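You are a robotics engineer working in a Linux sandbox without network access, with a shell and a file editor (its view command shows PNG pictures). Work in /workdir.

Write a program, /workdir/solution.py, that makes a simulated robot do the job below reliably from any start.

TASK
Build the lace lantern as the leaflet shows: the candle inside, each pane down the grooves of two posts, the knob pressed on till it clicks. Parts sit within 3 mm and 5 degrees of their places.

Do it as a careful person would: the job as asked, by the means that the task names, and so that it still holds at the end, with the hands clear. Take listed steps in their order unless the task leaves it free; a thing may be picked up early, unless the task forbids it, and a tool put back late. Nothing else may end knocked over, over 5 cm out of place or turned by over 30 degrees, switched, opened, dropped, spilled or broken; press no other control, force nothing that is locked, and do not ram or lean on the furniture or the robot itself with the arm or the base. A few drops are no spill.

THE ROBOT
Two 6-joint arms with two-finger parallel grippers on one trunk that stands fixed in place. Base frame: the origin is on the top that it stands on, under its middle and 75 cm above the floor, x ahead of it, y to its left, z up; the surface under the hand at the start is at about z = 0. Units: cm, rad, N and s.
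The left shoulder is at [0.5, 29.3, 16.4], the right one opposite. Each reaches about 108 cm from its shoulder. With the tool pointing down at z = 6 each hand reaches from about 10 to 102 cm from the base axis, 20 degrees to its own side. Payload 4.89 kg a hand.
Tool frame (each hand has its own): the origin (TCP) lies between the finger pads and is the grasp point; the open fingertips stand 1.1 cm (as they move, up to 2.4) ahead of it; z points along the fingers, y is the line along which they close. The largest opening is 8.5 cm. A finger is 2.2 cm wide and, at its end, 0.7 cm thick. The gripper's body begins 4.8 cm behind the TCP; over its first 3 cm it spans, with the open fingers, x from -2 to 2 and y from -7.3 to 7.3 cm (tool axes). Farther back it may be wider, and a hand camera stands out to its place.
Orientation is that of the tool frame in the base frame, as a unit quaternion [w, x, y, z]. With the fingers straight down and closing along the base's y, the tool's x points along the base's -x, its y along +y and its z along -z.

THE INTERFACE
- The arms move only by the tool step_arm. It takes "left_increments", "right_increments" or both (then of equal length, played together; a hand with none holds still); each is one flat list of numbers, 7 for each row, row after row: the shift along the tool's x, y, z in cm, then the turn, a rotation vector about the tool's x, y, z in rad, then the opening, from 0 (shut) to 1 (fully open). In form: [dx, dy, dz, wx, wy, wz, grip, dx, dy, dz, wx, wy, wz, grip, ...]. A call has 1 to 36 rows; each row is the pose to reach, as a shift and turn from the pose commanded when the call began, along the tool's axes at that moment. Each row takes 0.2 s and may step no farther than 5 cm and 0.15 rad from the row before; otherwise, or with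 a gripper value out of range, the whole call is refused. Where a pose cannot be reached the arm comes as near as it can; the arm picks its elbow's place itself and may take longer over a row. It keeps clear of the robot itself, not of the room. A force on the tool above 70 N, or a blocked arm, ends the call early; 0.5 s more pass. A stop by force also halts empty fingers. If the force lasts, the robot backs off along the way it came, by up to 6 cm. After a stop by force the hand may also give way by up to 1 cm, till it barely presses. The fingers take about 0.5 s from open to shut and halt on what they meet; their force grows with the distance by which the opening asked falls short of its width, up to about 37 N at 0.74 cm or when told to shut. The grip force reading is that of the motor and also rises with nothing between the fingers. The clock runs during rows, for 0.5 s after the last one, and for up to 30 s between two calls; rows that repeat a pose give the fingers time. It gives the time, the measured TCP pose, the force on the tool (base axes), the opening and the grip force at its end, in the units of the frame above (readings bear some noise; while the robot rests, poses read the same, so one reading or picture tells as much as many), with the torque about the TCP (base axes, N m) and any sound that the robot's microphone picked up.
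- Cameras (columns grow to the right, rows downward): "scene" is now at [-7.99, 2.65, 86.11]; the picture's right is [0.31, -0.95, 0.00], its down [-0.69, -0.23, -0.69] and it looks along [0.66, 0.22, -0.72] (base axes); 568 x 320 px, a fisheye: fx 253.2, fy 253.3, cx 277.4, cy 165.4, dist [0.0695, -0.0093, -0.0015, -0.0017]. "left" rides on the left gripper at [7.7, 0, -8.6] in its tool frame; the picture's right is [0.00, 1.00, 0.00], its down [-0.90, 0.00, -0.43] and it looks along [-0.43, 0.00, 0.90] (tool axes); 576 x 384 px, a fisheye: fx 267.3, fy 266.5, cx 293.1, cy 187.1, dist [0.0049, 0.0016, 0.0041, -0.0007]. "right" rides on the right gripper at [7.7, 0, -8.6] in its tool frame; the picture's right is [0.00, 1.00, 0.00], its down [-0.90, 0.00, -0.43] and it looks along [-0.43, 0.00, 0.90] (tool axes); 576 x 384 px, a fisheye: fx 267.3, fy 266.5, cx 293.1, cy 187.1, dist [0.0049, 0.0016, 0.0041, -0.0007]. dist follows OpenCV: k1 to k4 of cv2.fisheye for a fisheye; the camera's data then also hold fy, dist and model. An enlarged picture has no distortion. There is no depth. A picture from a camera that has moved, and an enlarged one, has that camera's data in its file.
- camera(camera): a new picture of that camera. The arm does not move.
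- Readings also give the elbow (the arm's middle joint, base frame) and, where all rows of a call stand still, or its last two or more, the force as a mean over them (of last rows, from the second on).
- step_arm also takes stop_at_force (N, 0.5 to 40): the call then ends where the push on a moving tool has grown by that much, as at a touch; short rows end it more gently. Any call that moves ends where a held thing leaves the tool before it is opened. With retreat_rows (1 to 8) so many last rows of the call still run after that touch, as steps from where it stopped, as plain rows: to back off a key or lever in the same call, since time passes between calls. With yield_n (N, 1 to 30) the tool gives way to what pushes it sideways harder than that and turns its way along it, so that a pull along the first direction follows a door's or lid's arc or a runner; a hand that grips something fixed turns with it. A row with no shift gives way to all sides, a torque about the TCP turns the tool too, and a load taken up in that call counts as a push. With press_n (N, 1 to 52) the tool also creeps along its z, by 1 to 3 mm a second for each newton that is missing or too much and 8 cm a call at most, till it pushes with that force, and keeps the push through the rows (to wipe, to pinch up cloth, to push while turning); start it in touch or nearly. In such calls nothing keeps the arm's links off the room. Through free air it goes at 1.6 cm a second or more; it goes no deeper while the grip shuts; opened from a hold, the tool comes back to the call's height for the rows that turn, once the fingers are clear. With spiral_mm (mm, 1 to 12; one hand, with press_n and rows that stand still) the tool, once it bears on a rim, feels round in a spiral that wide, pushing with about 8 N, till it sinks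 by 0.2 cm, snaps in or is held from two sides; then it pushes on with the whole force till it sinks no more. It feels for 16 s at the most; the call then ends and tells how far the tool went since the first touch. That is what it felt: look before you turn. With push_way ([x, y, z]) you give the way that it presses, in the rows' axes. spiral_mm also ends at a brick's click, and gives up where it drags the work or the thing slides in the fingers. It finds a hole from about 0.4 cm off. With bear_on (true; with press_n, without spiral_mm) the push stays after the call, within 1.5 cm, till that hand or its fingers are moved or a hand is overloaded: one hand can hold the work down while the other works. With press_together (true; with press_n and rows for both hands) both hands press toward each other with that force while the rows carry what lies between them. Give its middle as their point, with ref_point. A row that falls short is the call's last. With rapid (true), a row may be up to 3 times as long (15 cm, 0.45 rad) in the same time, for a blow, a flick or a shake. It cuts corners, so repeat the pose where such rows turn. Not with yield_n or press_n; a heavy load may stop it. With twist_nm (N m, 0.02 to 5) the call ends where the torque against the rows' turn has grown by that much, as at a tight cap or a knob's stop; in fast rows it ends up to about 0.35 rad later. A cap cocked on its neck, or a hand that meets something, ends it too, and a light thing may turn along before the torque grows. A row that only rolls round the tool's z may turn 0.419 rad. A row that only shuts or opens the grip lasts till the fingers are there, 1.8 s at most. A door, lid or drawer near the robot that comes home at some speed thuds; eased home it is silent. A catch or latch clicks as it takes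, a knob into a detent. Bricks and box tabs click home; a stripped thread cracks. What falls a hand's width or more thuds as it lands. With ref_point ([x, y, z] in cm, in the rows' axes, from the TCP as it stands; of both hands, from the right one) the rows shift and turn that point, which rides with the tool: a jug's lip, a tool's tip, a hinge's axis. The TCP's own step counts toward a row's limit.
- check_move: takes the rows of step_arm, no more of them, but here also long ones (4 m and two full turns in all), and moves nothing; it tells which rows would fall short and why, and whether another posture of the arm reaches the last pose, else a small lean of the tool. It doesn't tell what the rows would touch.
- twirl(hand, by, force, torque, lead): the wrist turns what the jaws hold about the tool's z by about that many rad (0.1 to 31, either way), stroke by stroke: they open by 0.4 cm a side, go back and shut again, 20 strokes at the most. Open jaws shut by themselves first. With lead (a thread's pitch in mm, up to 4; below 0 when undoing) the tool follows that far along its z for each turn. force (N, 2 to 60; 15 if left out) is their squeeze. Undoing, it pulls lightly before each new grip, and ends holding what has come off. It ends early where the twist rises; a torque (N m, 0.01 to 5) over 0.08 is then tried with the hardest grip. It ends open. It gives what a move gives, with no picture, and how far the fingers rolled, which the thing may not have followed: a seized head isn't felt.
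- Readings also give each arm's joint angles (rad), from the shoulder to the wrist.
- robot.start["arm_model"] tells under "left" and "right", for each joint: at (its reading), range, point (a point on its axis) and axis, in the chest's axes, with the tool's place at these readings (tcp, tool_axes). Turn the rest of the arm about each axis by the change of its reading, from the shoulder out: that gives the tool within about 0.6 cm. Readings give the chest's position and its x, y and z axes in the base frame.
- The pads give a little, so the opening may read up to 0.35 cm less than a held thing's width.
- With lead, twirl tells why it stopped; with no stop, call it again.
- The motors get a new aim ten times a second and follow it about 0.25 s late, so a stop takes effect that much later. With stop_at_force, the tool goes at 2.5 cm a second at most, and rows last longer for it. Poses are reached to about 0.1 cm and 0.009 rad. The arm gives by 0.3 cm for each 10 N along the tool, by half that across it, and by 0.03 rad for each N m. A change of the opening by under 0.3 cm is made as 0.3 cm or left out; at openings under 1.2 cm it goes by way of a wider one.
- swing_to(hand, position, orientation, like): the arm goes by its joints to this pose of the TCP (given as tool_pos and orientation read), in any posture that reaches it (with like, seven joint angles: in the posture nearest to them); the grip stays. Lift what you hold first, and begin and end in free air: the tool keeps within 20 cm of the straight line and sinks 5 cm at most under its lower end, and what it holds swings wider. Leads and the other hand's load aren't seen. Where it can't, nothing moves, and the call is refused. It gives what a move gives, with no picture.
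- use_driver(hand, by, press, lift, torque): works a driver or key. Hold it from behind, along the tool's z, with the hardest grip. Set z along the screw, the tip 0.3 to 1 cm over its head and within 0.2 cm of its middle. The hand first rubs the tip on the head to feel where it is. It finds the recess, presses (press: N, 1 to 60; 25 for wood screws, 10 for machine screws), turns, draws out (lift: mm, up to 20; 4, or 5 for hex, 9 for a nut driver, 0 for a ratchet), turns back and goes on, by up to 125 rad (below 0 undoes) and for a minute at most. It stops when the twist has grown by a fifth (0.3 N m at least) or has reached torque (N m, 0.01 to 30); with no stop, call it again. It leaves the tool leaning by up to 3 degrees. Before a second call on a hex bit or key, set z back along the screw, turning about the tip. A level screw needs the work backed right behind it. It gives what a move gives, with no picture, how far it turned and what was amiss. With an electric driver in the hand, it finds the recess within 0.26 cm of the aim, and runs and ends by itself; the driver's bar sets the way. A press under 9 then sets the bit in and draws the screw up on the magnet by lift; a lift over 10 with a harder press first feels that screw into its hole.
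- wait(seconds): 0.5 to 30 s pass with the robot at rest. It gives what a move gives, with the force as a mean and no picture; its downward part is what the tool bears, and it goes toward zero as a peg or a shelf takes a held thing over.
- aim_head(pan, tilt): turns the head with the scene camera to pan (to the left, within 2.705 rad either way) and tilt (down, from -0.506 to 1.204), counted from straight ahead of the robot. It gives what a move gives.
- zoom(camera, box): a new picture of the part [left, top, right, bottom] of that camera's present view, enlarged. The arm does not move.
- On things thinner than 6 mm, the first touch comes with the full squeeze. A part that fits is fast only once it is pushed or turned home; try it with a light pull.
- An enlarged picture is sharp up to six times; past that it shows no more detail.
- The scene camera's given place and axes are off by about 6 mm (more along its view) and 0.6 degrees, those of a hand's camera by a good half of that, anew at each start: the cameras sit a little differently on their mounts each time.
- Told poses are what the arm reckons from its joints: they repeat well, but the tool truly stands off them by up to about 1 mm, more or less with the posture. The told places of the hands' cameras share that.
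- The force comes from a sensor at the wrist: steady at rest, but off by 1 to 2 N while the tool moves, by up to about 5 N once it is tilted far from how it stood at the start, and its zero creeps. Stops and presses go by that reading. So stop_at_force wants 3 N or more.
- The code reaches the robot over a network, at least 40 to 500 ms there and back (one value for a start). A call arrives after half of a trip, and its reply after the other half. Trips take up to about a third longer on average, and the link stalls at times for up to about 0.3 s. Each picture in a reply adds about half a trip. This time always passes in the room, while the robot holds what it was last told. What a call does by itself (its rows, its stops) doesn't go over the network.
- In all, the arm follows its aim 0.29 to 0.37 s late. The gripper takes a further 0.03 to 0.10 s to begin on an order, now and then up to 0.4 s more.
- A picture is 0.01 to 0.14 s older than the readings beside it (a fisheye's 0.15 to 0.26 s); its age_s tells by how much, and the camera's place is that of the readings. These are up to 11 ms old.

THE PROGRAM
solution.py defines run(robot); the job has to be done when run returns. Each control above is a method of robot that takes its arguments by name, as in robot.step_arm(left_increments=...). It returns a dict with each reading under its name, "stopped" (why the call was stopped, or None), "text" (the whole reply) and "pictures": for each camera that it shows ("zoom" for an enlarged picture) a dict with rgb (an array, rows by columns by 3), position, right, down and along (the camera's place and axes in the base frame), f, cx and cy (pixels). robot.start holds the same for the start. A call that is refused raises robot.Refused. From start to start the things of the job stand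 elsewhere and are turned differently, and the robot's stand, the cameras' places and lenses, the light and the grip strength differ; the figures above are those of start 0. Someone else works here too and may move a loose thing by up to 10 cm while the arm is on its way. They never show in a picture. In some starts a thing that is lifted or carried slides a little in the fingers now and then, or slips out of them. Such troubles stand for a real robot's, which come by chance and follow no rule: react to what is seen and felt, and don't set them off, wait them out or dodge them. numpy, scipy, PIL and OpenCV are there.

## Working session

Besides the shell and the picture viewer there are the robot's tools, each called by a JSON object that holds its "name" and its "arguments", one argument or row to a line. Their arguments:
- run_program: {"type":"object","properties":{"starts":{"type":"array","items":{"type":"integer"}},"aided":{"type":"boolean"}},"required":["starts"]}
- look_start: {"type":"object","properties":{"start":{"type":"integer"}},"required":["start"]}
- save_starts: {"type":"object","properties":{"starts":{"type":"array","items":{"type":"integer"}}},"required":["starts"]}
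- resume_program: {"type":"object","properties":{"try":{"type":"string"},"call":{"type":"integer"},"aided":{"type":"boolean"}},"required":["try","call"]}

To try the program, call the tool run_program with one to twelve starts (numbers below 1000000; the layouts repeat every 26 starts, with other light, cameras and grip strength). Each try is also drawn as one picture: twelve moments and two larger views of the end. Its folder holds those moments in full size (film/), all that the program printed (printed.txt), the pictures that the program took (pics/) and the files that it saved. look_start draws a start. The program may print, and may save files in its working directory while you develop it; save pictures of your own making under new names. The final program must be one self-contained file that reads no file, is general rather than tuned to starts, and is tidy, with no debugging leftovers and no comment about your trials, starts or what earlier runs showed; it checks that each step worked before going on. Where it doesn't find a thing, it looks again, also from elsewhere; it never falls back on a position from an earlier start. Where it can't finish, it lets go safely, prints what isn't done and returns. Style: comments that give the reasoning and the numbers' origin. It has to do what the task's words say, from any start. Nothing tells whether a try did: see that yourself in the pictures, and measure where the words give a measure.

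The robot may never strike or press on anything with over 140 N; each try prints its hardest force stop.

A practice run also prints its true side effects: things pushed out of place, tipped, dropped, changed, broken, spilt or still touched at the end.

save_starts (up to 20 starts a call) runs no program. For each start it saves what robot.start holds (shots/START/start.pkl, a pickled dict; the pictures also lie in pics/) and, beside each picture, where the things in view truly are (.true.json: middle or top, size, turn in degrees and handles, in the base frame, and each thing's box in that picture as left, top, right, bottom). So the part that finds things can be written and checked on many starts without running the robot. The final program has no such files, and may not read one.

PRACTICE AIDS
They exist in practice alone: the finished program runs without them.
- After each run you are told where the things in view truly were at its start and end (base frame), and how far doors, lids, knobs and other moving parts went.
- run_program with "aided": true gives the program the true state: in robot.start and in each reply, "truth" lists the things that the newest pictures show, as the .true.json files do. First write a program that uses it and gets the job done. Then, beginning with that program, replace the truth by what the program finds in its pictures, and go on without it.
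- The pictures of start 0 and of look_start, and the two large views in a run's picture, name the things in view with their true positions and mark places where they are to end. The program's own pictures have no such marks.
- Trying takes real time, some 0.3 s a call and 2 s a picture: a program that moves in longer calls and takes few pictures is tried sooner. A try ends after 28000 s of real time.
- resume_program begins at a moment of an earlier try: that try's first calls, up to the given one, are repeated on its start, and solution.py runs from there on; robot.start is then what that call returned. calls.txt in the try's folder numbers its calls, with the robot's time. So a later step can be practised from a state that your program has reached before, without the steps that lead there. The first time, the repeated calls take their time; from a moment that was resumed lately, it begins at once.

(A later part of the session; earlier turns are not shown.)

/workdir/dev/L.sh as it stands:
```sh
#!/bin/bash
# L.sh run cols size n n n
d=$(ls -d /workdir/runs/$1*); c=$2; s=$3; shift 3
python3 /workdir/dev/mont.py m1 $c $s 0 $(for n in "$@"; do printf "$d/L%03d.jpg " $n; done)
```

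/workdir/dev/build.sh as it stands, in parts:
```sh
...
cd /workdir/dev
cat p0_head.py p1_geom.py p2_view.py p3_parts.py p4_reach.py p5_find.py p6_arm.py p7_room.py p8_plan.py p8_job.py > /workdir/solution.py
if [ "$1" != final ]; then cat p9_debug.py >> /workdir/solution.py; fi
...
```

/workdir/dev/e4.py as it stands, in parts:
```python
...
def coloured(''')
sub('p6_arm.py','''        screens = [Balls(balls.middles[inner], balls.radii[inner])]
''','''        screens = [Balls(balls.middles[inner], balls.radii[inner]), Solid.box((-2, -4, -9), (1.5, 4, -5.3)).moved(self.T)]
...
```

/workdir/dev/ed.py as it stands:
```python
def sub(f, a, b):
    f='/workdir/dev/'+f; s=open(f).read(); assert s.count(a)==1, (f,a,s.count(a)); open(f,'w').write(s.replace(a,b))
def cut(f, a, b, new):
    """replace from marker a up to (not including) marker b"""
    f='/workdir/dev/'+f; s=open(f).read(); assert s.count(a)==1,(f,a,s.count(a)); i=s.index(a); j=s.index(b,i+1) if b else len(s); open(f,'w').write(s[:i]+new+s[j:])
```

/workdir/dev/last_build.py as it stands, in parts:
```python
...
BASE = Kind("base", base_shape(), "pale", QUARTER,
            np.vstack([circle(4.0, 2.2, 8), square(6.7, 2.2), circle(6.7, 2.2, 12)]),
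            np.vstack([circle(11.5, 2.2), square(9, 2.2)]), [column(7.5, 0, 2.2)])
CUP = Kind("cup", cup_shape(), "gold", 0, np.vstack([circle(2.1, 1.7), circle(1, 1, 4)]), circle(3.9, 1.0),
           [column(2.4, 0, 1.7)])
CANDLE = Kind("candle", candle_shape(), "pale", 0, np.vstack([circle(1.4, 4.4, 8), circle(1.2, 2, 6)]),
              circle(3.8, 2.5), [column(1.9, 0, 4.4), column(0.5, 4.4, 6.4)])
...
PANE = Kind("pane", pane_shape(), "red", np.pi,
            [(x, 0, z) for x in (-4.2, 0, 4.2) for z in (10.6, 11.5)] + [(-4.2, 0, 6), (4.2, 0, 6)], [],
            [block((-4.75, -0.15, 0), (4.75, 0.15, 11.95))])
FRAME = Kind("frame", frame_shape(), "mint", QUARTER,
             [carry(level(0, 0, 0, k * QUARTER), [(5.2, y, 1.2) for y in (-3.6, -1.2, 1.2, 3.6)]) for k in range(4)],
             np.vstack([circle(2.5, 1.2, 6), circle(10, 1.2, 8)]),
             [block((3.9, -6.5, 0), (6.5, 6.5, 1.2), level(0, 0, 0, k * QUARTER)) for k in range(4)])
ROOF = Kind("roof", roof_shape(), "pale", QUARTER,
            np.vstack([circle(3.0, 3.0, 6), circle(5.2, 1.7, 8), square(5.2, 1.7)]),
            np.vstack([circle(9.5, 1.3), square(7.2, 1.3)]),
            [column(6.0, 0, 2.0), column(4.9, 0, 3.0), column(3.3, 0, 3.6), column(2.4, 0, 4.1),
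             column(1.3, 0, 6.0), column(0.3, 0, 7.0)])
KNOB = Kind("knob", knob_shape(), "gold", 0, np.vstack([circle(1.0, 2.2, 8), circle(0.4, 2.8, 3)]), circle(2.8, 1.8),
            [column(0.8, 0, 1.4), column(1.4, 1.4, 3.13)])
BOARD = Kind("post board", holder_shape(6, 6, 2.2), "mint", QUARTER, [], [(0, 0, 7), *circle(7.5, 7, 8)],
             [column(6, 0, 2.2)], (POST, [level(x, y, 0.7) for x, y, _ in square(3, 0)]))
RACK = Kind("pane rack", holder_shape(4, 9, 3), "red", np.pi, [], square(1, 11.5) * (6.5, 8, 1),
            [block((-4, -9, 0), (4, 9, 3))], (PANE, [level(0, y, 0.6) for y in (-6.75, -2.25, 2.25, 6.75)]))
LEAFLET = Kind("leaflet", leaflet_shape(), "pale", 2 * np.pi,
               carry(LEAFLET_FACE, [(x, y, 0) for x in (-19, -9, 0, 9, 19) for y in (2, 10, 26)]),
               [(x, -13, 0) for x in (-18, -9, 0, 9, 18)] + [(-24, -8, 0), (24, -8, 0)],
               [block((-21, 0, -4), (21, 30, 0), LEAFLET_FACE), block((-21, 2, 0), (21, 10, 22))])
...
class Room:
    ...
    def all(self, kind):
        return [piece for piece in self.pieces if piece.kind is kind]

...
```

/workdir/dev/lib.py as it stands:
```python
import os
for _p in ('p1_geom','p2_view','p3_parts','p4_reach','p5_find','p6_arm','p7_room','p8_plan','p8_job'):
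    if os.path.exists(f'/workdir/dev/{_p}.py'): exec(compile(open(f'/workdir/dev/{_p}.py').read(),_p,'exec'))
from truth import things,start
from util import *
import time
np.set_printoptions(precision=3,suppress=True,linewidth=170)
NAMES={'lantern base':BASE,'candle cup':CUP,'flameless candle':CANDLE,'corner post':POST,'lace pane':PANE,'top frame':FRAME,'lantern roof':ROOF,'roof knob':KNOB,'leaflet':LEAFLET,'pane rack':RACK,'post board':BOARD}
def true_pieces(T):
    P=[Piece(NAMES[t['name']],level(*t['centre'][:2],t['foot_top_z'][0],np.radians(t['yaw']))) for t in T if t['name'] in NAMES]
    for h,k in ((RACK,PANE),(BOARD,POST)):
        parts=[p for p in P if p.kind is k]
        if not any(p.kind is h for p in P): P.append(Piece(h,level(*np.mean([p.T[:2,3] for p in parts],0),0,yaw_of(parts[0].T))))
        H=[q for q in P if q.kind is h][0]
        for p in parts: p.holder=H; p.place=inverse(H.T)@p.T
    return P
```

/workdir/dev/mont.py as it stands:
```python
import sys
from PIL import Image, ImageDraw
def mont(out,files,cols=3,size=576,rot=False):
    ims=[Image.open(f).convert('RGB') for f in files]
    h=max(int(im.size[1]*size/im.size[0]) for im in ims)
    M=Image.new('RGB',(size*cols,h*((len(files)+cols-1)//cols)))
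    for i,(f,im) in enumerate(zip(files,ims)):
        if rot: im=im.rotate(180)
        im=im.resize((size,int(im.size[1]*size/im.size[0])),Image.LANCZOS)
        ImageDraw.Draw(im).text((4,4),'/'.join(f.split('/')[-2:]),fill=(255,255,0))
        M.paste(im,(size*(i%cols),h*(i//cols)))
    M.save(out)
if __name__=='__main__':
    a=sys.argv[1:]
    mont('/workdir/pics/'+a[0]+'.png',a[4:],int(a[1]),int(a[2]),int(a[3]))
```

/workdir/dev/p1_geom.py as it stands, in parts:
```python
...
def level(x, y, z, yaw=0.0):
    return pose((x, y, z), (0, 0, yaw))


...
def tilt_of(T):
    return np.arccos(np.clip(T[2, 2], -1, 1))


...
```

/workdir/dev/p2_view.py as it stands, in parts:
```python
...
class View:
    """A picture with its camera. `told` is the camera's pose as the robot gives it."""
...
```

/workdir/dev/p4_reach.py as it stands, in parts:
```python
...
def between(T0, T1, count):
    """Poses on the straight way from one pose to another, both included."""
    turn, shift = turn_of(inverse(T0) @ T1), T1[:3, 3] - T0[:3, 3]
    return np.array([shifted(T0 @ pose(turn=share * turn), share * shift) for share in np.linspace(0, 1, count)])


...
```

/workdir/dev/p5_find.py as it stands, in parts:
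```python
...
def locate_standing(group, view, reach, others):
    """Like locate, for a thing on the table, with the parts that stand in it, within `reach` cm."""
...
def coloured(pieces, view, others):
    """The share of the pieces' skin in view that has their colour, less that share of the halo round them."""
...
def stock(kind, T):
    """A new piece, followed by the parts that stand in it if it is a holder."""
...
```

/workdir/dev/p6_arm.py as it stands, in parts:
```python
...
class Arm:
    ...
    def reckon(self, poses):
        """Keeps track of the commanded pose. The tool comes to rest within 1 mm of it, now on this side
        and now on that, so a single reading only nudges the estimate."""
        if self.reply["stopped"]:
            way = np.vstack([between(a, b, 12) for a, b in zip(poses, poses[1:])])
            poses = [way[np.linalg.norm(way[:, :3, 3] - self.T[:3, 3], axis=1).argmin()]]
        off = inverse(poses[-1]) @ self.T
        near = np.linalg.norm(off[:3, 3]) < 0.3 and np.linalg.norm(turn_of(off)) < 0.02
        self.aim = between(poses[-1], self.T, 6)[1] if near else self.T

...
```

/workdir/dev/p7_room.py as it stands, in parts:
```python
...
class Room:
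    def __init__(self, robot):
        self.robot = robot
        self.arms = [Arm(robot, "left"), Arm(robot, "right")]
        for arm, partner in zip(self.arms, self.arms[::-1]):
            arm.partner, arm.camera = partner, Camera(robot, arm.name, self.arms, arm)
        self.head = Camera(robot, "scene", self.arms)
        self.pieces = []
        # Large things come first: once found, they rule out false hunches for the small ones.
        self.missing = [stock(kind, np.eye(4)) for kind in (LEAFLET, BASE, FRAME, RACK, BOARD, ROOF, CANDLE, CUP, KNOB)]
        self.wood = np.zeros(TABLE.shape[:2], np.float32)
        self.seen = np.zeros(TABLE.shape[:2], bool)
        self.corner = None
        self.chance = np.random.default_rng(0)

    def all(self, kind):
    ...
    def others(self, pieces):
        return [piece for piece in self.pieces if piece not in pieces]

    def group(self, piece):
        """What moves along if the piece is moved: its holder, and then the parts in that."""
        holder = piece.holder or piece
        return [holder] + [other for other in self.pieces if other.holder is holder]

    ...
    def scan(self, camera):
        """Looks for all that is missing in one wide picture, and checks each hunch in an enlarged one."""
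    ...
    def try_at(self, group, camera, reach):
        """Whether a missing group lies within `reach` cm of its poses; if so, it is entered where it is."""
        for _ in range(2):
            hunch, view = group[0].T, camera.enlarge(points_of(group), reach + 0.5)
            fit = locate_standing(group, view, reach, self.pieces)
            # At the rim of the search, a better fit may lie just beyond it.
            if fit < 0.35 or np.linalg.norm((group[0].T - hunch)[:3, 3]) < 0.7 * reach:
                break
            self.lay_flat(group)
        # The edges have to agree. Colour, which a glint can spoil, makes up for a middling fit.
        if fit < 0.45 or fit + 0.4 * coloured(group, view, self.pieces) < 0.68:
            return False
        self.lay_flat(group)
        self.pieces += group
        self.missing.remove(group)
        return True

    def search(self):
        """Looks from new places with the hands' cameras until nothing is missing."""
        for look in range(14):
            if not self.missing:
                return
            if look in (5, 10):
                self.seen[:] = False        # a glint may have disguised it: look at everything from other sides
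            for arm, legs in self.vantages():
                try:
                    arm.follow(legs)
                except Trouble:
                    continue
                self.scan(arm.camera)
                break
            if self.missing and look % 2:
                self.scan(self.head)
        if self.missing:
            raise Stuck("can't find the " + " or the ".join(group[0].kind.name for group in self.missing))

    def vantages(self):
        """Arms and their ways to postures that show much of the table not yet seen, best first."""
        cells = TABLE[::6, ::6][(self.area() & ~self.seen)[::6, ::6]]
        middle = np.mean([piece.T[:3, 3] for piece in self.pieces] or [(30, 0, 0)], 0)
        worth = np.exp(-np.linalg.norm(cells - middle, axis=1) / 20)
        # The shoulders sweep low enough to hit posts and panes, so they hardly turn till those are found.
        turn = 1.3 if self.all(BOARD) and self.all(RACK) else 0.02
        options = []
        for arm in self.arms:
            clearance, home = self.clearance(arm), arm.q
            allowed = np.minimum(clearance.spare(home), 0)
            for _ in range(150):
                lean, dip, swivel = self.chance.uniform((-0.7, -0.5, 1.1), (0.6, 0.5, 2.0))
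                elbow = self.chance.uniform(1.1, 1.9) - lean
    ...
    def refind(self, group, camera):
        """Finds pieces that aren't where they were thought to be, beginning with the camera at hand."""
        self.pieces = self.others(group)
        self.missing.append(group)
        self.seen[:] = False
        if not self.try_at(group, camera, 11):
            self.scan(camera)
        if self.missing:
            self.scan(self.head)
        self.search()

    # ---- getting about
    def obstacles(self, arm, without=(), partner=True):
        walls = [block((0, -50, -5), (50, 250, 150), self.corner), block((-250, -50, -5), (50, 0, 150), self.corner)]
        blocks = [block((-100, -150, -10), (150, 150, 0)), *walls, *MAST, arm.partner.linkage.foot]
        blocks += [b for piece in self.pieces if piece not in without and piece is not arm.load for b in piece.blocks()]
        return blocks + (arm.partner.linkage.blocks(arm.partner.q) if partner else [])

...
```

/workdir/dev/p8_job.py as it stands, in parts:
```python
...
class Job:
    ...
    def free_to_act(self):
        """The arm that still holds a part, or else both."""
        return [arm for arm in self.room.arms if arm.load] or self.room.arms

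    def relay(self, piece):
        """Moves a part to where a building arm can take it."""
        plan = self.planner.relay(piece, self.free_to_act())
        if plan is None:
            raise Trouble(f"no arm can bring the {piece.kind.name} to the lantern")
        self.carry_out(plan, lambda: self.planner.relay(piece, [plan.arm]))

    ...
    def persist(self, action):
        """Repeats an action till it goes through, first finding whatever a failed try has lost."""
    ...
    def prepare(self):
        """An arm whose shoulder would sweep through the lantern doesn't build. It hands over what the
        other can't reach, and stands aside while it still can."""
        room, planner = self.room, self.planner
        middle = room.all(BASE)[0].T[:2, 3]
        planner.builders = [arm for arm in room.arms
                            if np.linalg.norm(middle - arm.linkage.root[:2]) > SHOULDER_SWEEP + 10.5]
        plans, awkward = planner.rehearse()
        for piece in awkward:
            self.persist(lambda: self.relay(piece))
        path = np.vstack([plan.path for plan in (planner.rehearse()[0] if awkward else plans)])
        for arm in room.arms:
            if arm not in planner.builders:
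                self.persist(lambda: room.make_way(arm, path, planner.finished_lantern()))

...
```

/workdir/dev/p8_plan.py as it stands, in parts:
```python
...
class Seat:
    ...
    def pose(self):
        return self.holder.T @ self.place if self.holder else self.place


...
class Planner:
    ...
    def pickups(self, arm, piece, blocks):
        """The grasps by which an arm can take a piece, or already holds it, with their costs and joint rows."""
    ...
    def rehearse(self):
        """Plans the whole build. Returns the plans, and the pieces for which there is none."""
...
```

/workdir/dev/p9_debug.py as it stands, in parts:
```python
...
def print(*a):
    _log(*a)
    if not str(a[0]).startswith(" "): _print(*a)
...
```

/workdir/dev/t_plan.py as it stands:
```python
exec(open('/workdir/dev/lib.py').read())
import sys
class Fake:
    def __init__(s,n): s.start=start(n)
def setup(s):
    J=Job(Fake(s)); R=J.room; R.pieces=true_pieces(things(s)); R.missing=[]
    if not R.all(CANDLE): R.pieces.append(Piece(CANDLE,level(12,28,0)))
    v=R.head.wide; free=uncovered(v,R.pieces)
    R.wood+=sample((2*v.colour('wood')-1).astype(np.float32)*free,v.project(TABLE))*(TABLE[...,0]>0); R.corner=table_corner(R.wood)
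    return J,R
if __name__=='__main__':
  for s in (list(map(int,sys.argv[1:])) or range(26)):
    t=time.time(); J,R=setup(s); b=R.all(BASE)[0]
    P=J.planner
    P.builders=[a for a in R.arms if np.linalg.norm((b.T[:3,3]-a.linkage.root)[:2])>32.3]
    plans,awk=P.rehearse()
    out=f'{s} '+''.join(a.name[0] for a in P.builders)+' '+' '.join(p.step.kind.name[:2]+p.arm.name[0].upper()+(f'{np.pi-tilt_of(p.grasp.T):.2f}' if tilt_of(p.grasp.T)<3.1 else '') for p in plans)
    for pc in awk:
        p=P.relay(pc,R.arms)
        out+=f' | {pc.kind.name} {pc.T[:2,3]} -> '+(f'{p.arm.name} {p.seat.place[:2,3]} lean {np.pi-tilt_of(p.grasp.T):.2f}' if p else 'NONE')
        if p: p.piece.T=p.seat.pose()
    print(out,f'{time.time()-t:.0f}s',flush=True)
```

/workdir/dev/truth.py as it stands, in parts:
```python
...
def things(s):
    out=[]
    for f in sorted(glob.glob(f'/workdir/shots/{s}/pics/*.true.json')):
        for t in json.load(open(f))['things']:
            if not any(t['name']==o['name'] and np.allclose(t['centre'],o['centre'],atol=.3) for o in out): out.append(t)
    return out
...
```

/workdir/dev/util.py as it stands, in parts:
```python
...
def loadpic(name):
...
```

```bash
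cd /workdir/dev; cat > t_25.py <<'E'
from t_plan import *
J,R=setup(25); P=J.planner; P.builders=R.arms
print([ (p.T[:2,3]) for p in R.all(PANE)], R.all(RACK)[0].T[:2,3], [a.q for a in R.arms])
for arm in R.arms:
  for p in R.all(PANE):
    print(arm.name,p.T[:2,3],[(round(np.pi-tilt_of(g.T),2),round(c,1)) for g,c,_ in P.pickups(arm,p,R.obstacles(arm,[p],False))])
# finding
import re
d='/workdir/runs/023_start25'
m=re.search(r'mount left \[(.*?)\] \[(.*?)\]',open(d+'/log.txt').read()); mount=pose(np.array(m[1].split(),float),np.array(m[2].split(),float)/1000)
v=View(loadpic(sorted(f for f in glob.glob(d+'/pics/*.png') if '/000_' not in f)[20]),mount)
g=stock(RACK,level(13.5,-15,0,np.radians(75))); t=time.time()
print(locate_standing(g,v,5,[]),[p.T[:2,3] for p in g],time.time()-t)
E
python3 t_25.py; python3 t_plan.py 25
```

```text
[array([  7.5, -12.3]), array([ 11.6, -13.7]), array([ 14.4, -18.8]), array([ 19. , -19.4])] [ 13.125 -16.05 ] [array([0.333, 0.185, 1.539, 1.724, 1.571, 0.333]), array([0.007, 0.255, 1.473, 1.728, 1.571, 0.007])]
left [  7.5 -12.3] [(np.float64(0.5), np.float64(8.0)), (np.float64(0.5), np.float64(8.0)), (np.float64(0.5), np.float64(8.6)), (np.float64(0.5), np.float64(8.0))]
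left [ 11.6 -13.7] [(np.float64(0.0), np.float64(1.3)), (np.float64(0.25), np.float64(4.0)), (np.float64(0.25), np.float64(4.0)), (np.float64(0.5), np.float64(8.0)), (np.float64(0.5), np.float64(8.0)), (np.float64(0.0), np.float64(1.3)), (np.float64(0.25), np.float64(4.0)), (np.float64(0.25), np.float64(4.0)), (np.float64(0.5), np.float64(8.3)), (np.float64(0.5), np.float64(8.0))]
left [ 14.4 -18.8] [(np.float64(0.0), np.float64(0.0)), (np.float64(0.25), np.float64(4.0)), (np.float64(0.25), np.float64(4.0)), (np.float64(0.5), np.float64(8.0)), (np.float64(0.0), np.float64(0.0)), (np.float64(0.25), np.float64(4.0)), (np.float64(0.25), np.float64(4.0)), (np.float64(0.5), np.float64(8.0))]
left [ 19.  -19.4] [(np.float64(0.0), np.float64(0.0)), (np.float64(0.25), np.float64(4.0)), (np.float64(0.25), np.float64(4.0)), (np.float64(0.5), np.float64(8.0)), (np.float64(0.8), np.float64(12.8)), (np.float64(0.0), np.float64(0.0)), (np.float64(0.25), np.float64(4.0)), (np.float64(0.25), np.float64(4.0)), (np.float64(0.5), np.float64(8.0)), (np.float64(0.8), np.float64(12.8))]
right [  7.5 -12.3] [(np.float64(0.0), np.float64(1.9)), (np.float64(0.0), np.float64(0.1)), (np.float64(0.25), np.float64(4.0)), (np.float64(0.5), np.float64(8.0))]
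right [ 11.6 -13.7] [(np.float64(0.0), np.float64(1.0)), (np.float64(0.25), np.float64(5.4)), (np.float64(0.25), np.float64(6.8)), (np.float64(0.0), np.float64(0.2)), (np.float64(0.25), np.float64(6.7)), (np.float64(0.25), np.float64(4.0)), (np.float64(0.5), np.float64(8.0))]
right [ 14.4 -18.8] [(np.float64(0.0), np.float64(0.9)), (np.float64(0.25), np.float64(4.4)), (np.float64(0.5), np.float64(9.2)), (np.float64(0.0), np.float64(0.9)), (np.float64(0.25), np.float64(4.0)), (np.float64(0.5), np.float64(8.0))]
right [ 19.  -19.4] [(np.float64(0.0), np.float64(0.5)), (np.float64(0.25), np.float64(4.0)), (np.float64(0.5), np.float64(8.6)), (np.float64(0.8), np.float64(14.3)), (np.float64(0.0), np.float64(0.5)), (np.float64(0.25), np.float64(4.0)), (np.float64(0.5), np.float64(8.0)), (np.float64(0.8), np.float64(12.8))]
0.6316387357319009 [array([ 12.878, -17.07 ]), array([ 19.622, -19.769]), array([ 14.884, -18.384]), array([ 11.169, -13.849]), array([  6.694, -12.332])] 0.5627212524414062
25 lr cuL caR0.50 poR poR poR poR paR paR paR paR frR roR knR 2s
```

```bash
cd /workdir/dev; cat > t_25.py <<'E'
from t_plan import *
J,R=setup(25); P=J.planner; P.builders=R.arms
r=np.radians
R.pieces=[]
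for k,x,y,a in ((LEAFLET,53.12,1.11,-80.8),(BASE,22.31,-3.23,10.8),(FRAME,30.28,17.41,10.8),(RACK,12.89,-17.05,72.1),(BOARD,13.57,17.91,-.3),(ROOF,32.08,-36.4,9.5),(CANDLE,16.39,37.44,0),(CUP,-8.42,20.31,0),(KNOB,41,-22.5,0)):
    R.pieces+=stock(k,level(x,y,0,r(a)))
plans,awk=P.rehearse()
print([(p.step.kind.name,p.arm.name) for p in plans],[(p.kind.name,p.T[:2,3]) for p in awk])
for arm in R.arms:
  for p in R.all(PANE):
    print(arm.name,p.T[:2,3],[(float(round(np.pi-tilt_of(g.T),2)),float(round(c,1))) for g,c,_ in P.pickups(arm,p,R.obstacles(arm,[p],False))])
E
python3 t_25.py
```

```text
[('cup', 'left'), ('candle', 'right'), ('post', 'right'), ('post', 'right'), ('post', 'right'), ('post', 'right'), ('pane', 'right'), ('pane', 'right'), ('pane', 'right'), ('pane', 'right'), ('frame', 'right'), ('roof', 'right'), ('knob', 'right')] []
left [ 19.313 -19.125] [(0.0, 0.0), (0.25, 4.0), (0.25, 4.0), (0.5, 8.0), (0.8, 12.8), (0.0, 0.0), (0.25, 4.0), (0.25, 4.0), (0.5, 8.0), (0.8, 12.8)]
left [ 15.031 -17.742] [(0.0, 0.0), (0.25, 4.0), (0.25, 4.0), (0.5, 8.0), (0.8, 12.8), (0.0, 0.0), (0.25, 4.0), (0.25, 4.0), (0.5, 8.0), (0.8, 12.8)]
left [ 10.749 -16.358] [(0.0, 0.8), (0.25, 4.0), (0.25, 5.1), (0.5, 14.2), (0.5, 8.0), (0.8, 12.8), (0.0, 0.8), (0.25, 5.1), (0.25, 4.0), (0.5, 8.0), (0.5, 13.8), (0.8, 12.8)]
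left [  6.467 -14.975] [(0.25, 7.0), (0.5, 9.5), (0.5, 11.1), (0.8, 13.5), (0.25, 6.9), (0.5, 11.1), (0.5, 8.8)]
right [ 19.313 -19.125] [(0.0, 0.5), (0.25, 4.0), (0.5, 8.0), (0.8, 12.8), (0.0, 0.5), (0.25, 4.0), (0.5, 8.6), (0.8, 14.3)]
right [ 15.031 -17.742] [(0.0, 0.5), (0.25, 4.0), (0.5, 8.0), (0.8, 12.8), (0.0, 0.5), (0.25, 4.5), (0.5, 9.2)]
right [ 10.749 -16.358] [(0.0, 0.5), (0.25, 4.0), (0.5, 8.0), (0.8, 12.8), (0.0, 1.0), (0.25, 5.2), (0.5, 9.7)]
right [  6.467 -14.975] [(0.0, 1.5), (0.25, 4.0), (0.5, 8.0), (0.8, 12.8), (0.0, 3.1)]
```

```bash
cd /workdir/runs; python3 - <<'E'
import glob,re,collections
S=collections.defaultdict(list); N=collections.Counter()
for f in sorted(glob.glob('02[23]_*/log.txt')):
    L=open(f).read().split('\n'); cur=None
    for l in L:
        if ' fetch ' in l: cur=[l.split()[3],0,0]
        m=re.search(r'(low_up|e_held)#\d+ p\d+ (\w+)x1 fit (\S+) col \S+ d \[(.*?)\]',l)
        if m and cur and m[2]==cur[0] and cur[2]<2 and float(m[3])>0.5:
            cur[1]+=float(m[4].split()[2]); cur[2]+=1
            if cur[2]==2:
                N[cur[0]]+=1
                if abs(cur[1])>0.3: S[cur[0]].append((f[:3]+':'+f[9:11],round(cur[1],1)))
for k in N: print(k,N[k],S[k])
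E
grep -l -i -E "left the|thud" 0*/printed.txt 0*/log.txt 2>/dev/null
```

```text
cup 24 [('022:13', -0.4), ('022:14', 0.4)]
candle 15 [('022:21', 0.4)]
post 77 [('022:14', 0.3), ('022:20', 0.8), ('022:23', 0.9), ('022:6/', 0.9)]
pane 69 [('022:15', 0.4), ('022:18', 6.0), ('022:22', 1.5), ('022:22', 0.7), ('022:6/', -0.5), ('023:18', 0.3), ('023:20', 2.5), ('023:21', 0.6), ('023:30', 1.6)]
frame 14 [('023:18', 0.6), ('023:30', 0.5)]
roof 16 [('022:6/', 0.3), ('023:20', 0.7), ('023:27', 0.5), ('023:30', 0.5)]
knob 11 []
018_start2/printed.txt
018_start5/printed.txt
018_start2/log.txt
018_start5/log.txt
018_start9/log.txt
019_start11/log.txt
019_start12/log.txt
019_start13/log.txt
022_start18/log.txt
```

```bash
cd /workdir/runs; grep -i -E -B3 "left the|thud" 018_start[259]/log.txt 019_start1[123]/log.txt | cut -c1-200 | grep -v "#"; python3 ../dev/mont.py m1 3 560 0 $(for d in 018_start2 018_start5 018_start9 019_start11 019_start12 019_start13; do ls $d/film/*.png | tail -1; done)
```

```text
018_start2/log.txt- 424.5 c253   go left [ 0.03  0.03 -0.02] [-1.03  1.98 -2.3 ] w 2.59 f [ 0.1 -0.5 -0.8]
018_start2/log.txt- 424.5 c253 build_in frame right slot 0 width 2.59 [31.52 -16.43 16.77 yaw -168.7 tilt 0.0]
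018_start2/log.txt: 429.1 c255   STOP stopped in row 17 (right hand): the held thing left the tool; the commanded pose is now the measured one
018_start2/log.txt: 429.1 c255 Trying again: the right arm stopped short (stopped in row 17 (right hand): the held thing left the tool; the commanded pose is now the measured one).
018_start2/log.txt: 429.1 c255 Not done: the right arm stopped short (stopped in row 17 (right hand): the held thing left the tool; the commanded pose is now the measured one).
--
018_start5/log.txt:  57.2 c47   STOP stopped in row 5 (right hand): the held thing left the tool; the commanded pose is now the measured one
018_start5/log.txt:  57.2 c47 Trying again: the right arm stopped short (stopped in row 5 (right hand): the held thing left the tool; the commanded pose is now the measured one).
018_start5/log.txt:  57.2 c47 Not done: the right arm stopped short (stopped in row 5 (right hand): the held thing left the tool; the commanded pose is now the measured one).
--
018_start9/log.txt- 424.9 c287   go left [-0.    0.    0.01] [ 3.37 -0.51  0.47] w 0.29 f [-0.5  0.6 -0.3]
018_start9/log.txt- 433.6 c289    touched True proud 1.32 off [0.15 0.02] force [-0.6  0.9  1.3]
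018_start9/log.txt- 439.5 c290   go left [-0.01  0.01  0.05] [1.58 3.55 0.72] w 0.29 f [-0.4  0.4 -0.7]
018_start9/log.txt: 440.6 c291   EXTRA {'heard': 'thud'}
--
019_start11/log.txt- 344.3 c231   go left [ 0.04  0.03 -0.08] [ 1.42 -0.21  0.24] w 0.29 f [-0.8 -0.2 -0.3]
019_start11/log.txt- 353.1 c233    touched True proud 0.85 off [0.07 0.05] force [-0.7 -0.3  0.8]
019_start11/log.txt- 359.3 c234   go left [-0.02 -0.02 -0.01] [ 1.42 -0.21  0.24] w 0.29 f [-0.8  0.  -1.1]
019_start11/log.txt: 360.5 c235   EXTRA {'heard': 'thud'}
--
019_start11/log.txt- 440.4 c274   go left [ 0.    0.02 -0.  ] [-3.61 -3.37  1.01] w 0.29 f [-0.4  0.4  0.1]
019_start11/log.txt- 450.7 c277    touched True proud 0.31 off [0.13 0.07] force [0.1 0.3 1.8]
019_start11/log.txt- 457.1 c278   go left [-0.01 -0.01  0.03] [ 1.03 -0.82 -4.55] w 0.29 f [-0.7  0.3 -0.6]
019_start11/log.txt: 458.2 c279   EXTRA {'heard': 'thud'}
--
019_start12/log.txt- 345.6 c200   go left [ 0.01 -0.02 -0.01] [-0.51 -0.93  5.85] w 0.29 f [-0.1 -0.3 -0.2]
019_start12/log.txt- 356.0 c203    touched True proud 0.68 off [-0.01 -0.01] force [ 0.2 -0.2  1.1]
019_start12/log.txt- 362.6 c204   go left [-0.   -0.04  0.01] [-0.44 -0.92 -3.08] w 0.29 f [-0.1 -0.5 -0.2]
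019_start12/log.txt: 364.0 c205   EXTRA {'heard': 'thud'}
--
019_start13/log.txt- 364.4 c228   go left [ 0.05 -0.   -0.04] [-0.16 -2.66 -0.24] w 0.28 f [-0.7  1.4 -0.5]
019_start13/log.txt- 373.2 c230    touched True proud 1.18 off [-0.02  0.05] force [-1.   0.4  0.2]
019_start13/log.txt- 379.5 c231   go left [-0.03 -0.02 -0.04] [-0.16 -2.66 -0.24] w 0.28 f [-0.6  0.8 -0.6]
019_start13/log.txt: 380.8 c232   EXTRA {'heard': 'thud'}
```

```bash
cd /workdir/runs; python3 - <<'E'
import glob,re,collections,sys
sys.path.insert(0,'/workdir/dev')
from truth import things
import numpy as np
NM={'base':'lantern base','cup':'candle cup','candle':'flameless candle','frame':'top frame','roof':'lantern roof','knob':'roof knob','leaflet':'leaflet','pane rack':'lace pane','post board':'corner post'}
T=collections.defaultdict(list);F=collections.defaultdict(list)
for f in sorted(glob.glob('02[23]_*/log.txt')):
    s=int(f.split('/')[0][9:]); th=things(s%26)
    for l in open(f):
        if 'STATE' in l: break
        m=re.search(r'anding#\d+ p\d+ ([a-z ]+)x\d fit (\S+) col (\S+) .*-> \[(\S+) (\S+)',l)
        if m:
            P=[t['centre'][:2] for t in th if t['name']==NM[m[1]]]
            if not P: continue
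            ok=np.linalg.norm(np.mean(P,0)-(float(m[4]),float(m[5])))<3.5
            (T if ok else F)[m[1]].append((float(m[2]),float(m[3])))
for k in NM: print(k,'true',sorted(T[k])[:7],'\n     false',sorted(F[k])[-4:])
E
grep cupx1 023_start29/log.txt | head -3 | cut -c1-150
```

```text
base true [(0.48, 0.9), (0.62, 0.81), (0.64, 0.8), (0.76, 0.8), (0.77, 0.8), (0.78, 0.8), (0.78, 0.82)] 
     false [(0.28, 0.49), (0.28, 0.58), (0.29, 0.56), (0.29, 0.56)]
cup true [(0.57, 0.93), (0.57, 0.94), (0.61, 0.94), (0.61, 0.94), (0.64, 0.91), (0.65, 0.89), (0.65, 0.94)] 
     false [(0.36, 0.82), (0.51, 0.8)]
candle true [(0.52, 0.87), (0.55, 0.87), (0.61, 0.8), (0.61, 0.87), (0.63, 0.87), (0.65, 0.93), (0.65, 0.93)] 
     false [(0.27, 0.36), (0.28, 0.44), (0.28, 0.44), (0.28, 0.49)]
frame true [(0.09, 0.51), (0.1, 0.64), (0.11, 0.45), (0.11, 0.46), (0.12, 0.71), (0.12, 0.78), (0.15, 0.92)] 
     false []
roof true [(0.52, 0.93), (0.52, 0.94), (0.56, 0.94), (0.57, 0.94), (0.57, 0.95), (0.57, 0.95), (0.6, 0.94)] 
     false [(0.23, 0.48), (0.24, 0.56), (0.25, 0.42), (0.31, 0.55)]
knob true [(0.46, 0.92), (0.47, 0.9), (0.48, 0.92), (0.51, 0.92), (0.52, 0.67), (0.52, 0.83), (0.52, 0.83)] 
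     false [(0.17, 0.2), (0.24, -0.27), (0.31, 0.22)]
leaflet true [(0.47, 0.84), (0.47, 0.86), (0.5, 0.94), (0.53, 0.79), (0.53, 0.93), (0.6, 0.92), (0.73, 0.78)] 
     false [(0.31, 0.69)]
pane rack true [(0.15, 0.52), (0.16, 0.61), (0.53, 0.78), (0.58, 0.89), (0.59, 0.78), (0.59, 0.96), (0.59, 0.97)] 
     false [(0.16, 0.47), (0.34, 0.14), (0.56, 0.8)]
post board true [(0.57, 0.74), (0.58, 0.74), (0.58, 0.94), (0.59, 0.84), (0.59, 0.9), (0.6, 0.89), (0.61, 0.77)] 
     false []
   2.4 c18   anding#12 p17 cupx1 fit 0.51 col 0.80 d [0.38 0.12 0.02] [0. 0. 0.] -> [1.38 60.12 0.02 yaw 0.0 tilt 0.0]
  25.6 c32   anding#17 p23 cupx1 fit 0.21 col 0.76 d [0.93 0.71 0.01] [0. 0. 0.] -> [2.31 60.82 0.01 yaw 0.0 tilt 0.0]
  25.6 c33   anding#18 p24 cupx1 fit 0.36 col 0.76 d [-0.21 -0.08  0.02] [0. 0. 0.] -> [2.09 60.75 0.03 yaw 0.0 tilt 0.0]
```

```bash
cd /workdir/dev; python3 - <<'E'
from ed import *
sub('p7_room.py','''        # The edges have to agree. Colour, which a glint can spoil, makes up for a middling fit.
        if fit < 0.45 or fit + 0.4 * coloured(group, view, self.pieces) < 0.68:
            return False
''','''        # The edges have to agree; colour, which a glint can spoil, makes up for a middling fit. Other round
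        # yellow things fit the cup by up to 0.5, and a place where a close look has failed needs more still.
        doubted = any(np.linalg.norm(group[0].T[:2, 3] - spot) < 3 for spot in self.doubted)
        least = 0.58 if doubted else 0.54 if group[0].kind is CUP else 0.45
        if fit < least or fit + 0.4 * coloured(group, view, self.pieces) < 0.68:
            return False
''')
sub('p7_room.py','''        self.corner = None
''','''        self.corner = None
        self.doubted = []       # where a thing was thought to be, and wasn't
''')
sub('p7_room.py','''        self.pieces = self.others(group)
        self.missing.append(group)
        self.seen[:] = False
        if not self.try_at(group, camera, 11):
            self.scan(camera)
        if self.missing:
            self.scan(self.head)
        self.search()
''','''        self.doubted.append(group[0].T[:2, 3])
        self.forget(group)
        if not self.try_at(group, camera, 11):
            self.scan(camera)
        if self.missing:
            self.scan(self.head)
        self.search(self.doubted[-1])

    def forget(self, group):
        self.pieces = self.others(group)
        self.missing.append(group)
        self.seen[:] = False
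''')
sub('p7_room.py','''    def search(self):
        """Looks from new places with the hands' cameras until nothing is missing."""''','''    def search(self, spot=None):
        """Looks from new places with the hands' cameras until nothing is missing, first of all near `spot`."""''')
sub('p7_room.py','''            for arm, legs in self.vantages():''','''            for arm, legs in self.vantages(spot):''')
sub('p7_room.py','''    def vantages(self):''','''    def vantages(self, spot):''')
sub('p7_room.py','''        middle = np.mean([piece.T[:3, 3] for piece in self.pieces] or [(30, 0, 0)], 0)
        worth = np.exp(-np.linalg.norm(cells - middle, axis=1) / 20)
''','''        middle = np.mean([piece.T[:2, 3] for piece in self.pieces] or [(30, 0)], 0)
        worth = np.exp(-np.linalg.norm(cells[:, :2] - (middle if spot is None else spot), axis=1) / (20 if spot is None else 8))
''')
sub('p6_arm.py','''        self.aim = between(poses[-1], self.T, 6)[1] if near else self.T''','''        reset = "now the measured" in (self.reply["stopped"] or "")
        self.aim = between(poses[-1], self.T, 6)[1] if near and not reset else self.T''')
sub('p8_job.py','''            self.persist(lambda: self.relay(piece))
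        path''','''            with contextlib.suppress(Stuck):        # seen from near by, it may yet prove to be within reach
                self.persist(lambda: self.planner.relay(piece, self.free_to_act()) and self.relay(piece))
        path''')
E
grep -n "commanded pose is now" ../runs/023_*/log.txt | cut -c1-200 | head -3; grep -h "Trying again: the base\|no clear way" -B4 ../runs/023_start{27,30}/log.txt | cut -c1-170
```

```text
 494.9 c347 scan scene missing ['base']
 499.8 c350 scan right missing ['base']
 499.8 c352   anding#142 p133 basex12 fit 0.21 col 0.14 d [-0.19 -1.27 -0.06] [  0.   0. -47.] -> [-12.88 -12.27 -0.06 yaw 11.0 tilt 0.0]
 499.8 c353   anding#143 p134 basex12 fit 0.68 col 0.23 d [ 0.49 -0.36 -0.07] [ 0.  0. 70.] -> [30.53 -4.29 -0.07 yaw 10.9 tilt 0.0]
 499.8 c353 Trying again: the base isn't where it was.
--
 200.0 c127   locate#51 p43 postx1 fit 0.82 col 0.60 d [0.01 0.   0.05] [-1. -4.  0.] -> [30.61 -9.48 0.75 yaw 30.6 tilt 0.2]
 200.0 c127    confirm post fit 0.82 off [0.01 0.   0.05] turn 0.004
 200.0 c127 STATE post
 200.0 c127 fetch post left [9.92 11.18 12.85 yaw 17.4 tilt 0.0]
 204.2 c129 Trying again: the left arm has no clear way.
```

```bash
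cd /workdir/runs; grep -A14 "deliver knob" 023_start27/log.txt | head -12 | cut -c1-170; grep -A3 "no clear way" 023_start30/log.txt | cut -c1-170; grep -c . 023_start27/log.txt; grep "commanded" 0*/log.txt | cut -c1-220 | sed 's/.*STOP//' | sed 's/[0-9.]\+/N/g' | sort | uniq -c
```

```text
 531.0 c373 deliver knob right to base width 2.75 [30.58 -4.05 23.46 yaw 101.1 tilt 14.3]
 534.7 c376   e_held#151 p140 knobx1 fit 0.51 col 0.69 d [0.07 0.04 0.44] [-1. -2.  0.] -> [30.72 -4.30 24.98 yaw 10.8 tilt 0.4]
 534.7 c376   low_up#152 p140 basex13 fit 0.50 col 0.40 d [-0.01  0.04  0.  ] [0. 0. 0.] -> [30.60 -4.25 0.00 yaw 11.1 tilt 0.0]
 537.3 c378   e_held#153 p141 knobx1 fit 0.49 col 0.72 d [-0.    0.02  0.04] [-1. -2.  0.] -> [30.66 -4.24 22.39 yaw 10.9 tilt 0.2]
 537.3 c378   low_up#154 p141 basex13 fit 0.49 col 0.48 d [ 0.01 -0.01  0.  ] [ 0.  0. -1.] -> [30.61 -4.26 0.00 yaw 11.0 tilt 0.0]
 541.9 c380    touched knob proud 0.38 aside (0, 0) force [-0.3 -0.2  1.3]
 546.7 c381   EXTRA {'heard': 'snap'}
 550.5 c384   locate#155 p142 basex14 fit 0.43 col 0.49 d [-0.02  0.03  0.  ] [0. 0. 2.] -> [30.59 -4.24 0.00 yaw 11.1 tilt 0.0]
 550.5 c384   locate#156 p142 knobx1 fit 0.56 col 0.88 d [0.06 0.01 0.17] [ -6. -12.  -0.] -> [30.67 -4.24 20.67 yaw 11.1 tilt 0.8]
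 550.5 c384    confirm knob fit 0.56 off [0.06 0.01 0.17] turn 0.013
 553.1 c386 The lantern is built, and the knob has clicked.
 553.1 c386 END real 404 cpu 57 pics 142
 204.2 c129 Trying again: the left arm has no clear way.
 204.2 c129 STATE post
 204.2 c129 fetch post right [9.97 11.04 12.96 yaw -72.6 tilt 14.3]
 208.0 c132   anding#52 p44 post boardx2 fit 0.72 col 0.10 d [0.05 0.04 0.09] [0. 0. 0.] -> [13.73 9.26 0.09 yaw 17.6 tilt 0.0]
265
      2  stopped in row N (left hand): the force on the tool changed by as much as was asked; the commanded pose now lies on the row's line, as far along as the tool got
     40  stopped in row N (right hand): the force on the tool changed by as much as was asked; the commanded pose now lies on the row's line, as far along as the tool got
      2  stopped in row N (right hand): the held thing left the tool; the commanded pose is now the measured one
      1 N_startN/logNtxt:  N cN Not done: the right arm stopped short (stopped in row N (right hand): the held thing left the tool; the commanded pose is now the measured one)N
      1 N_startN/logNtxt:  N cN Trying again: the right arm stopped short (stopped in row N (right hand): the held thing left the tool; the commanded pose is now the measured one)N
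      1 N_startN/logNtxt: N cN Not done: the right arm stopped short (stopped in row N (right hand): the held thing left the tool; the commanded pose is now the measured one)N
      1 N_startN/logNtxt: N cN Trying again: the right arm stopped short (stopped in row N (right hand): the held thing left the tool; the commanded pose is now the measured one)N
```

```bash
cd /workdir/runs; grep -A12 "deliver roof" 023_start27/log.txt | head -10 | cut -c1-170; n=$(grep -A4 "deliver roof" 023_start27/log.txt | grep -o "#[0-9]*" | head -2 | tr -d '#'); ../dev/L.sh 023_start27 3 560 $n 151
```

```text
 419.7 c275 deliver roof right to base width 2.55 [30.55 -4.28 21.10 yaw -124.1 tilt 0.0]
 424.6 c278   e_held#107 p82 roofx1 fit 0.69 col 0.71 d [ 0.1  -0.01  0.53] [-3.  0.  3.] -> [33.29 -0.23 18.74 yaw 100.8 tilt 0.4]
 424.6 c278   low_up#108 p82 basex12 fit 0.58 col 0.00 d [-0.04 -0.06  0.  ] [ 0.  0. -1.] -> [30.52 -4.35 0.00 yaw 10.9 tilt 0.0]
 427.9 c280   e_held#109 p83 roofx1 fit 0.73 col 0.71 d [-0.01  0.02  0.  ] [-0.  0. -3.] -> [30.53 -4.27 16.37 yaw 100.8 tilt 0.3]
 427.9 c280   low_up#110 p83 basex12 fit 0.21 col 0.00 d [-0.08  0.01  0.  ] [0. 0. 1.] -> [30.44 -4.36 0.00 yaw 10.9 tilt 0.0]
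 427.9 c281   anding#111 p84 basex12 fit 0.23 col 0.00 d [0.01 0.   0.  ] [0. 0. 1.] -> [30.45 -4.35 0.00 yaw 11.0 tilt 0.0]
 427.9 c281 scan right missing ['base']
 427.9 c282 scan scene missing ['base']
 427.9 c284   anding#112 p87 basex12 fit 0.05 col 0.37 d [-0.58  1.78  0.  ] [  0.   0. 191.] -> [-13.16 -50.36 0.00 yaw -108.4 tilt 0.0]
 427.9 c285   anding#113 p88 basex12 fit 0.02 col 0.06 d [-1.96 -0.13  0.01] [  0.   0. 125.] -> [-17.57 -60.38 0.01 yaw 172.2 tilt 0.0]
```

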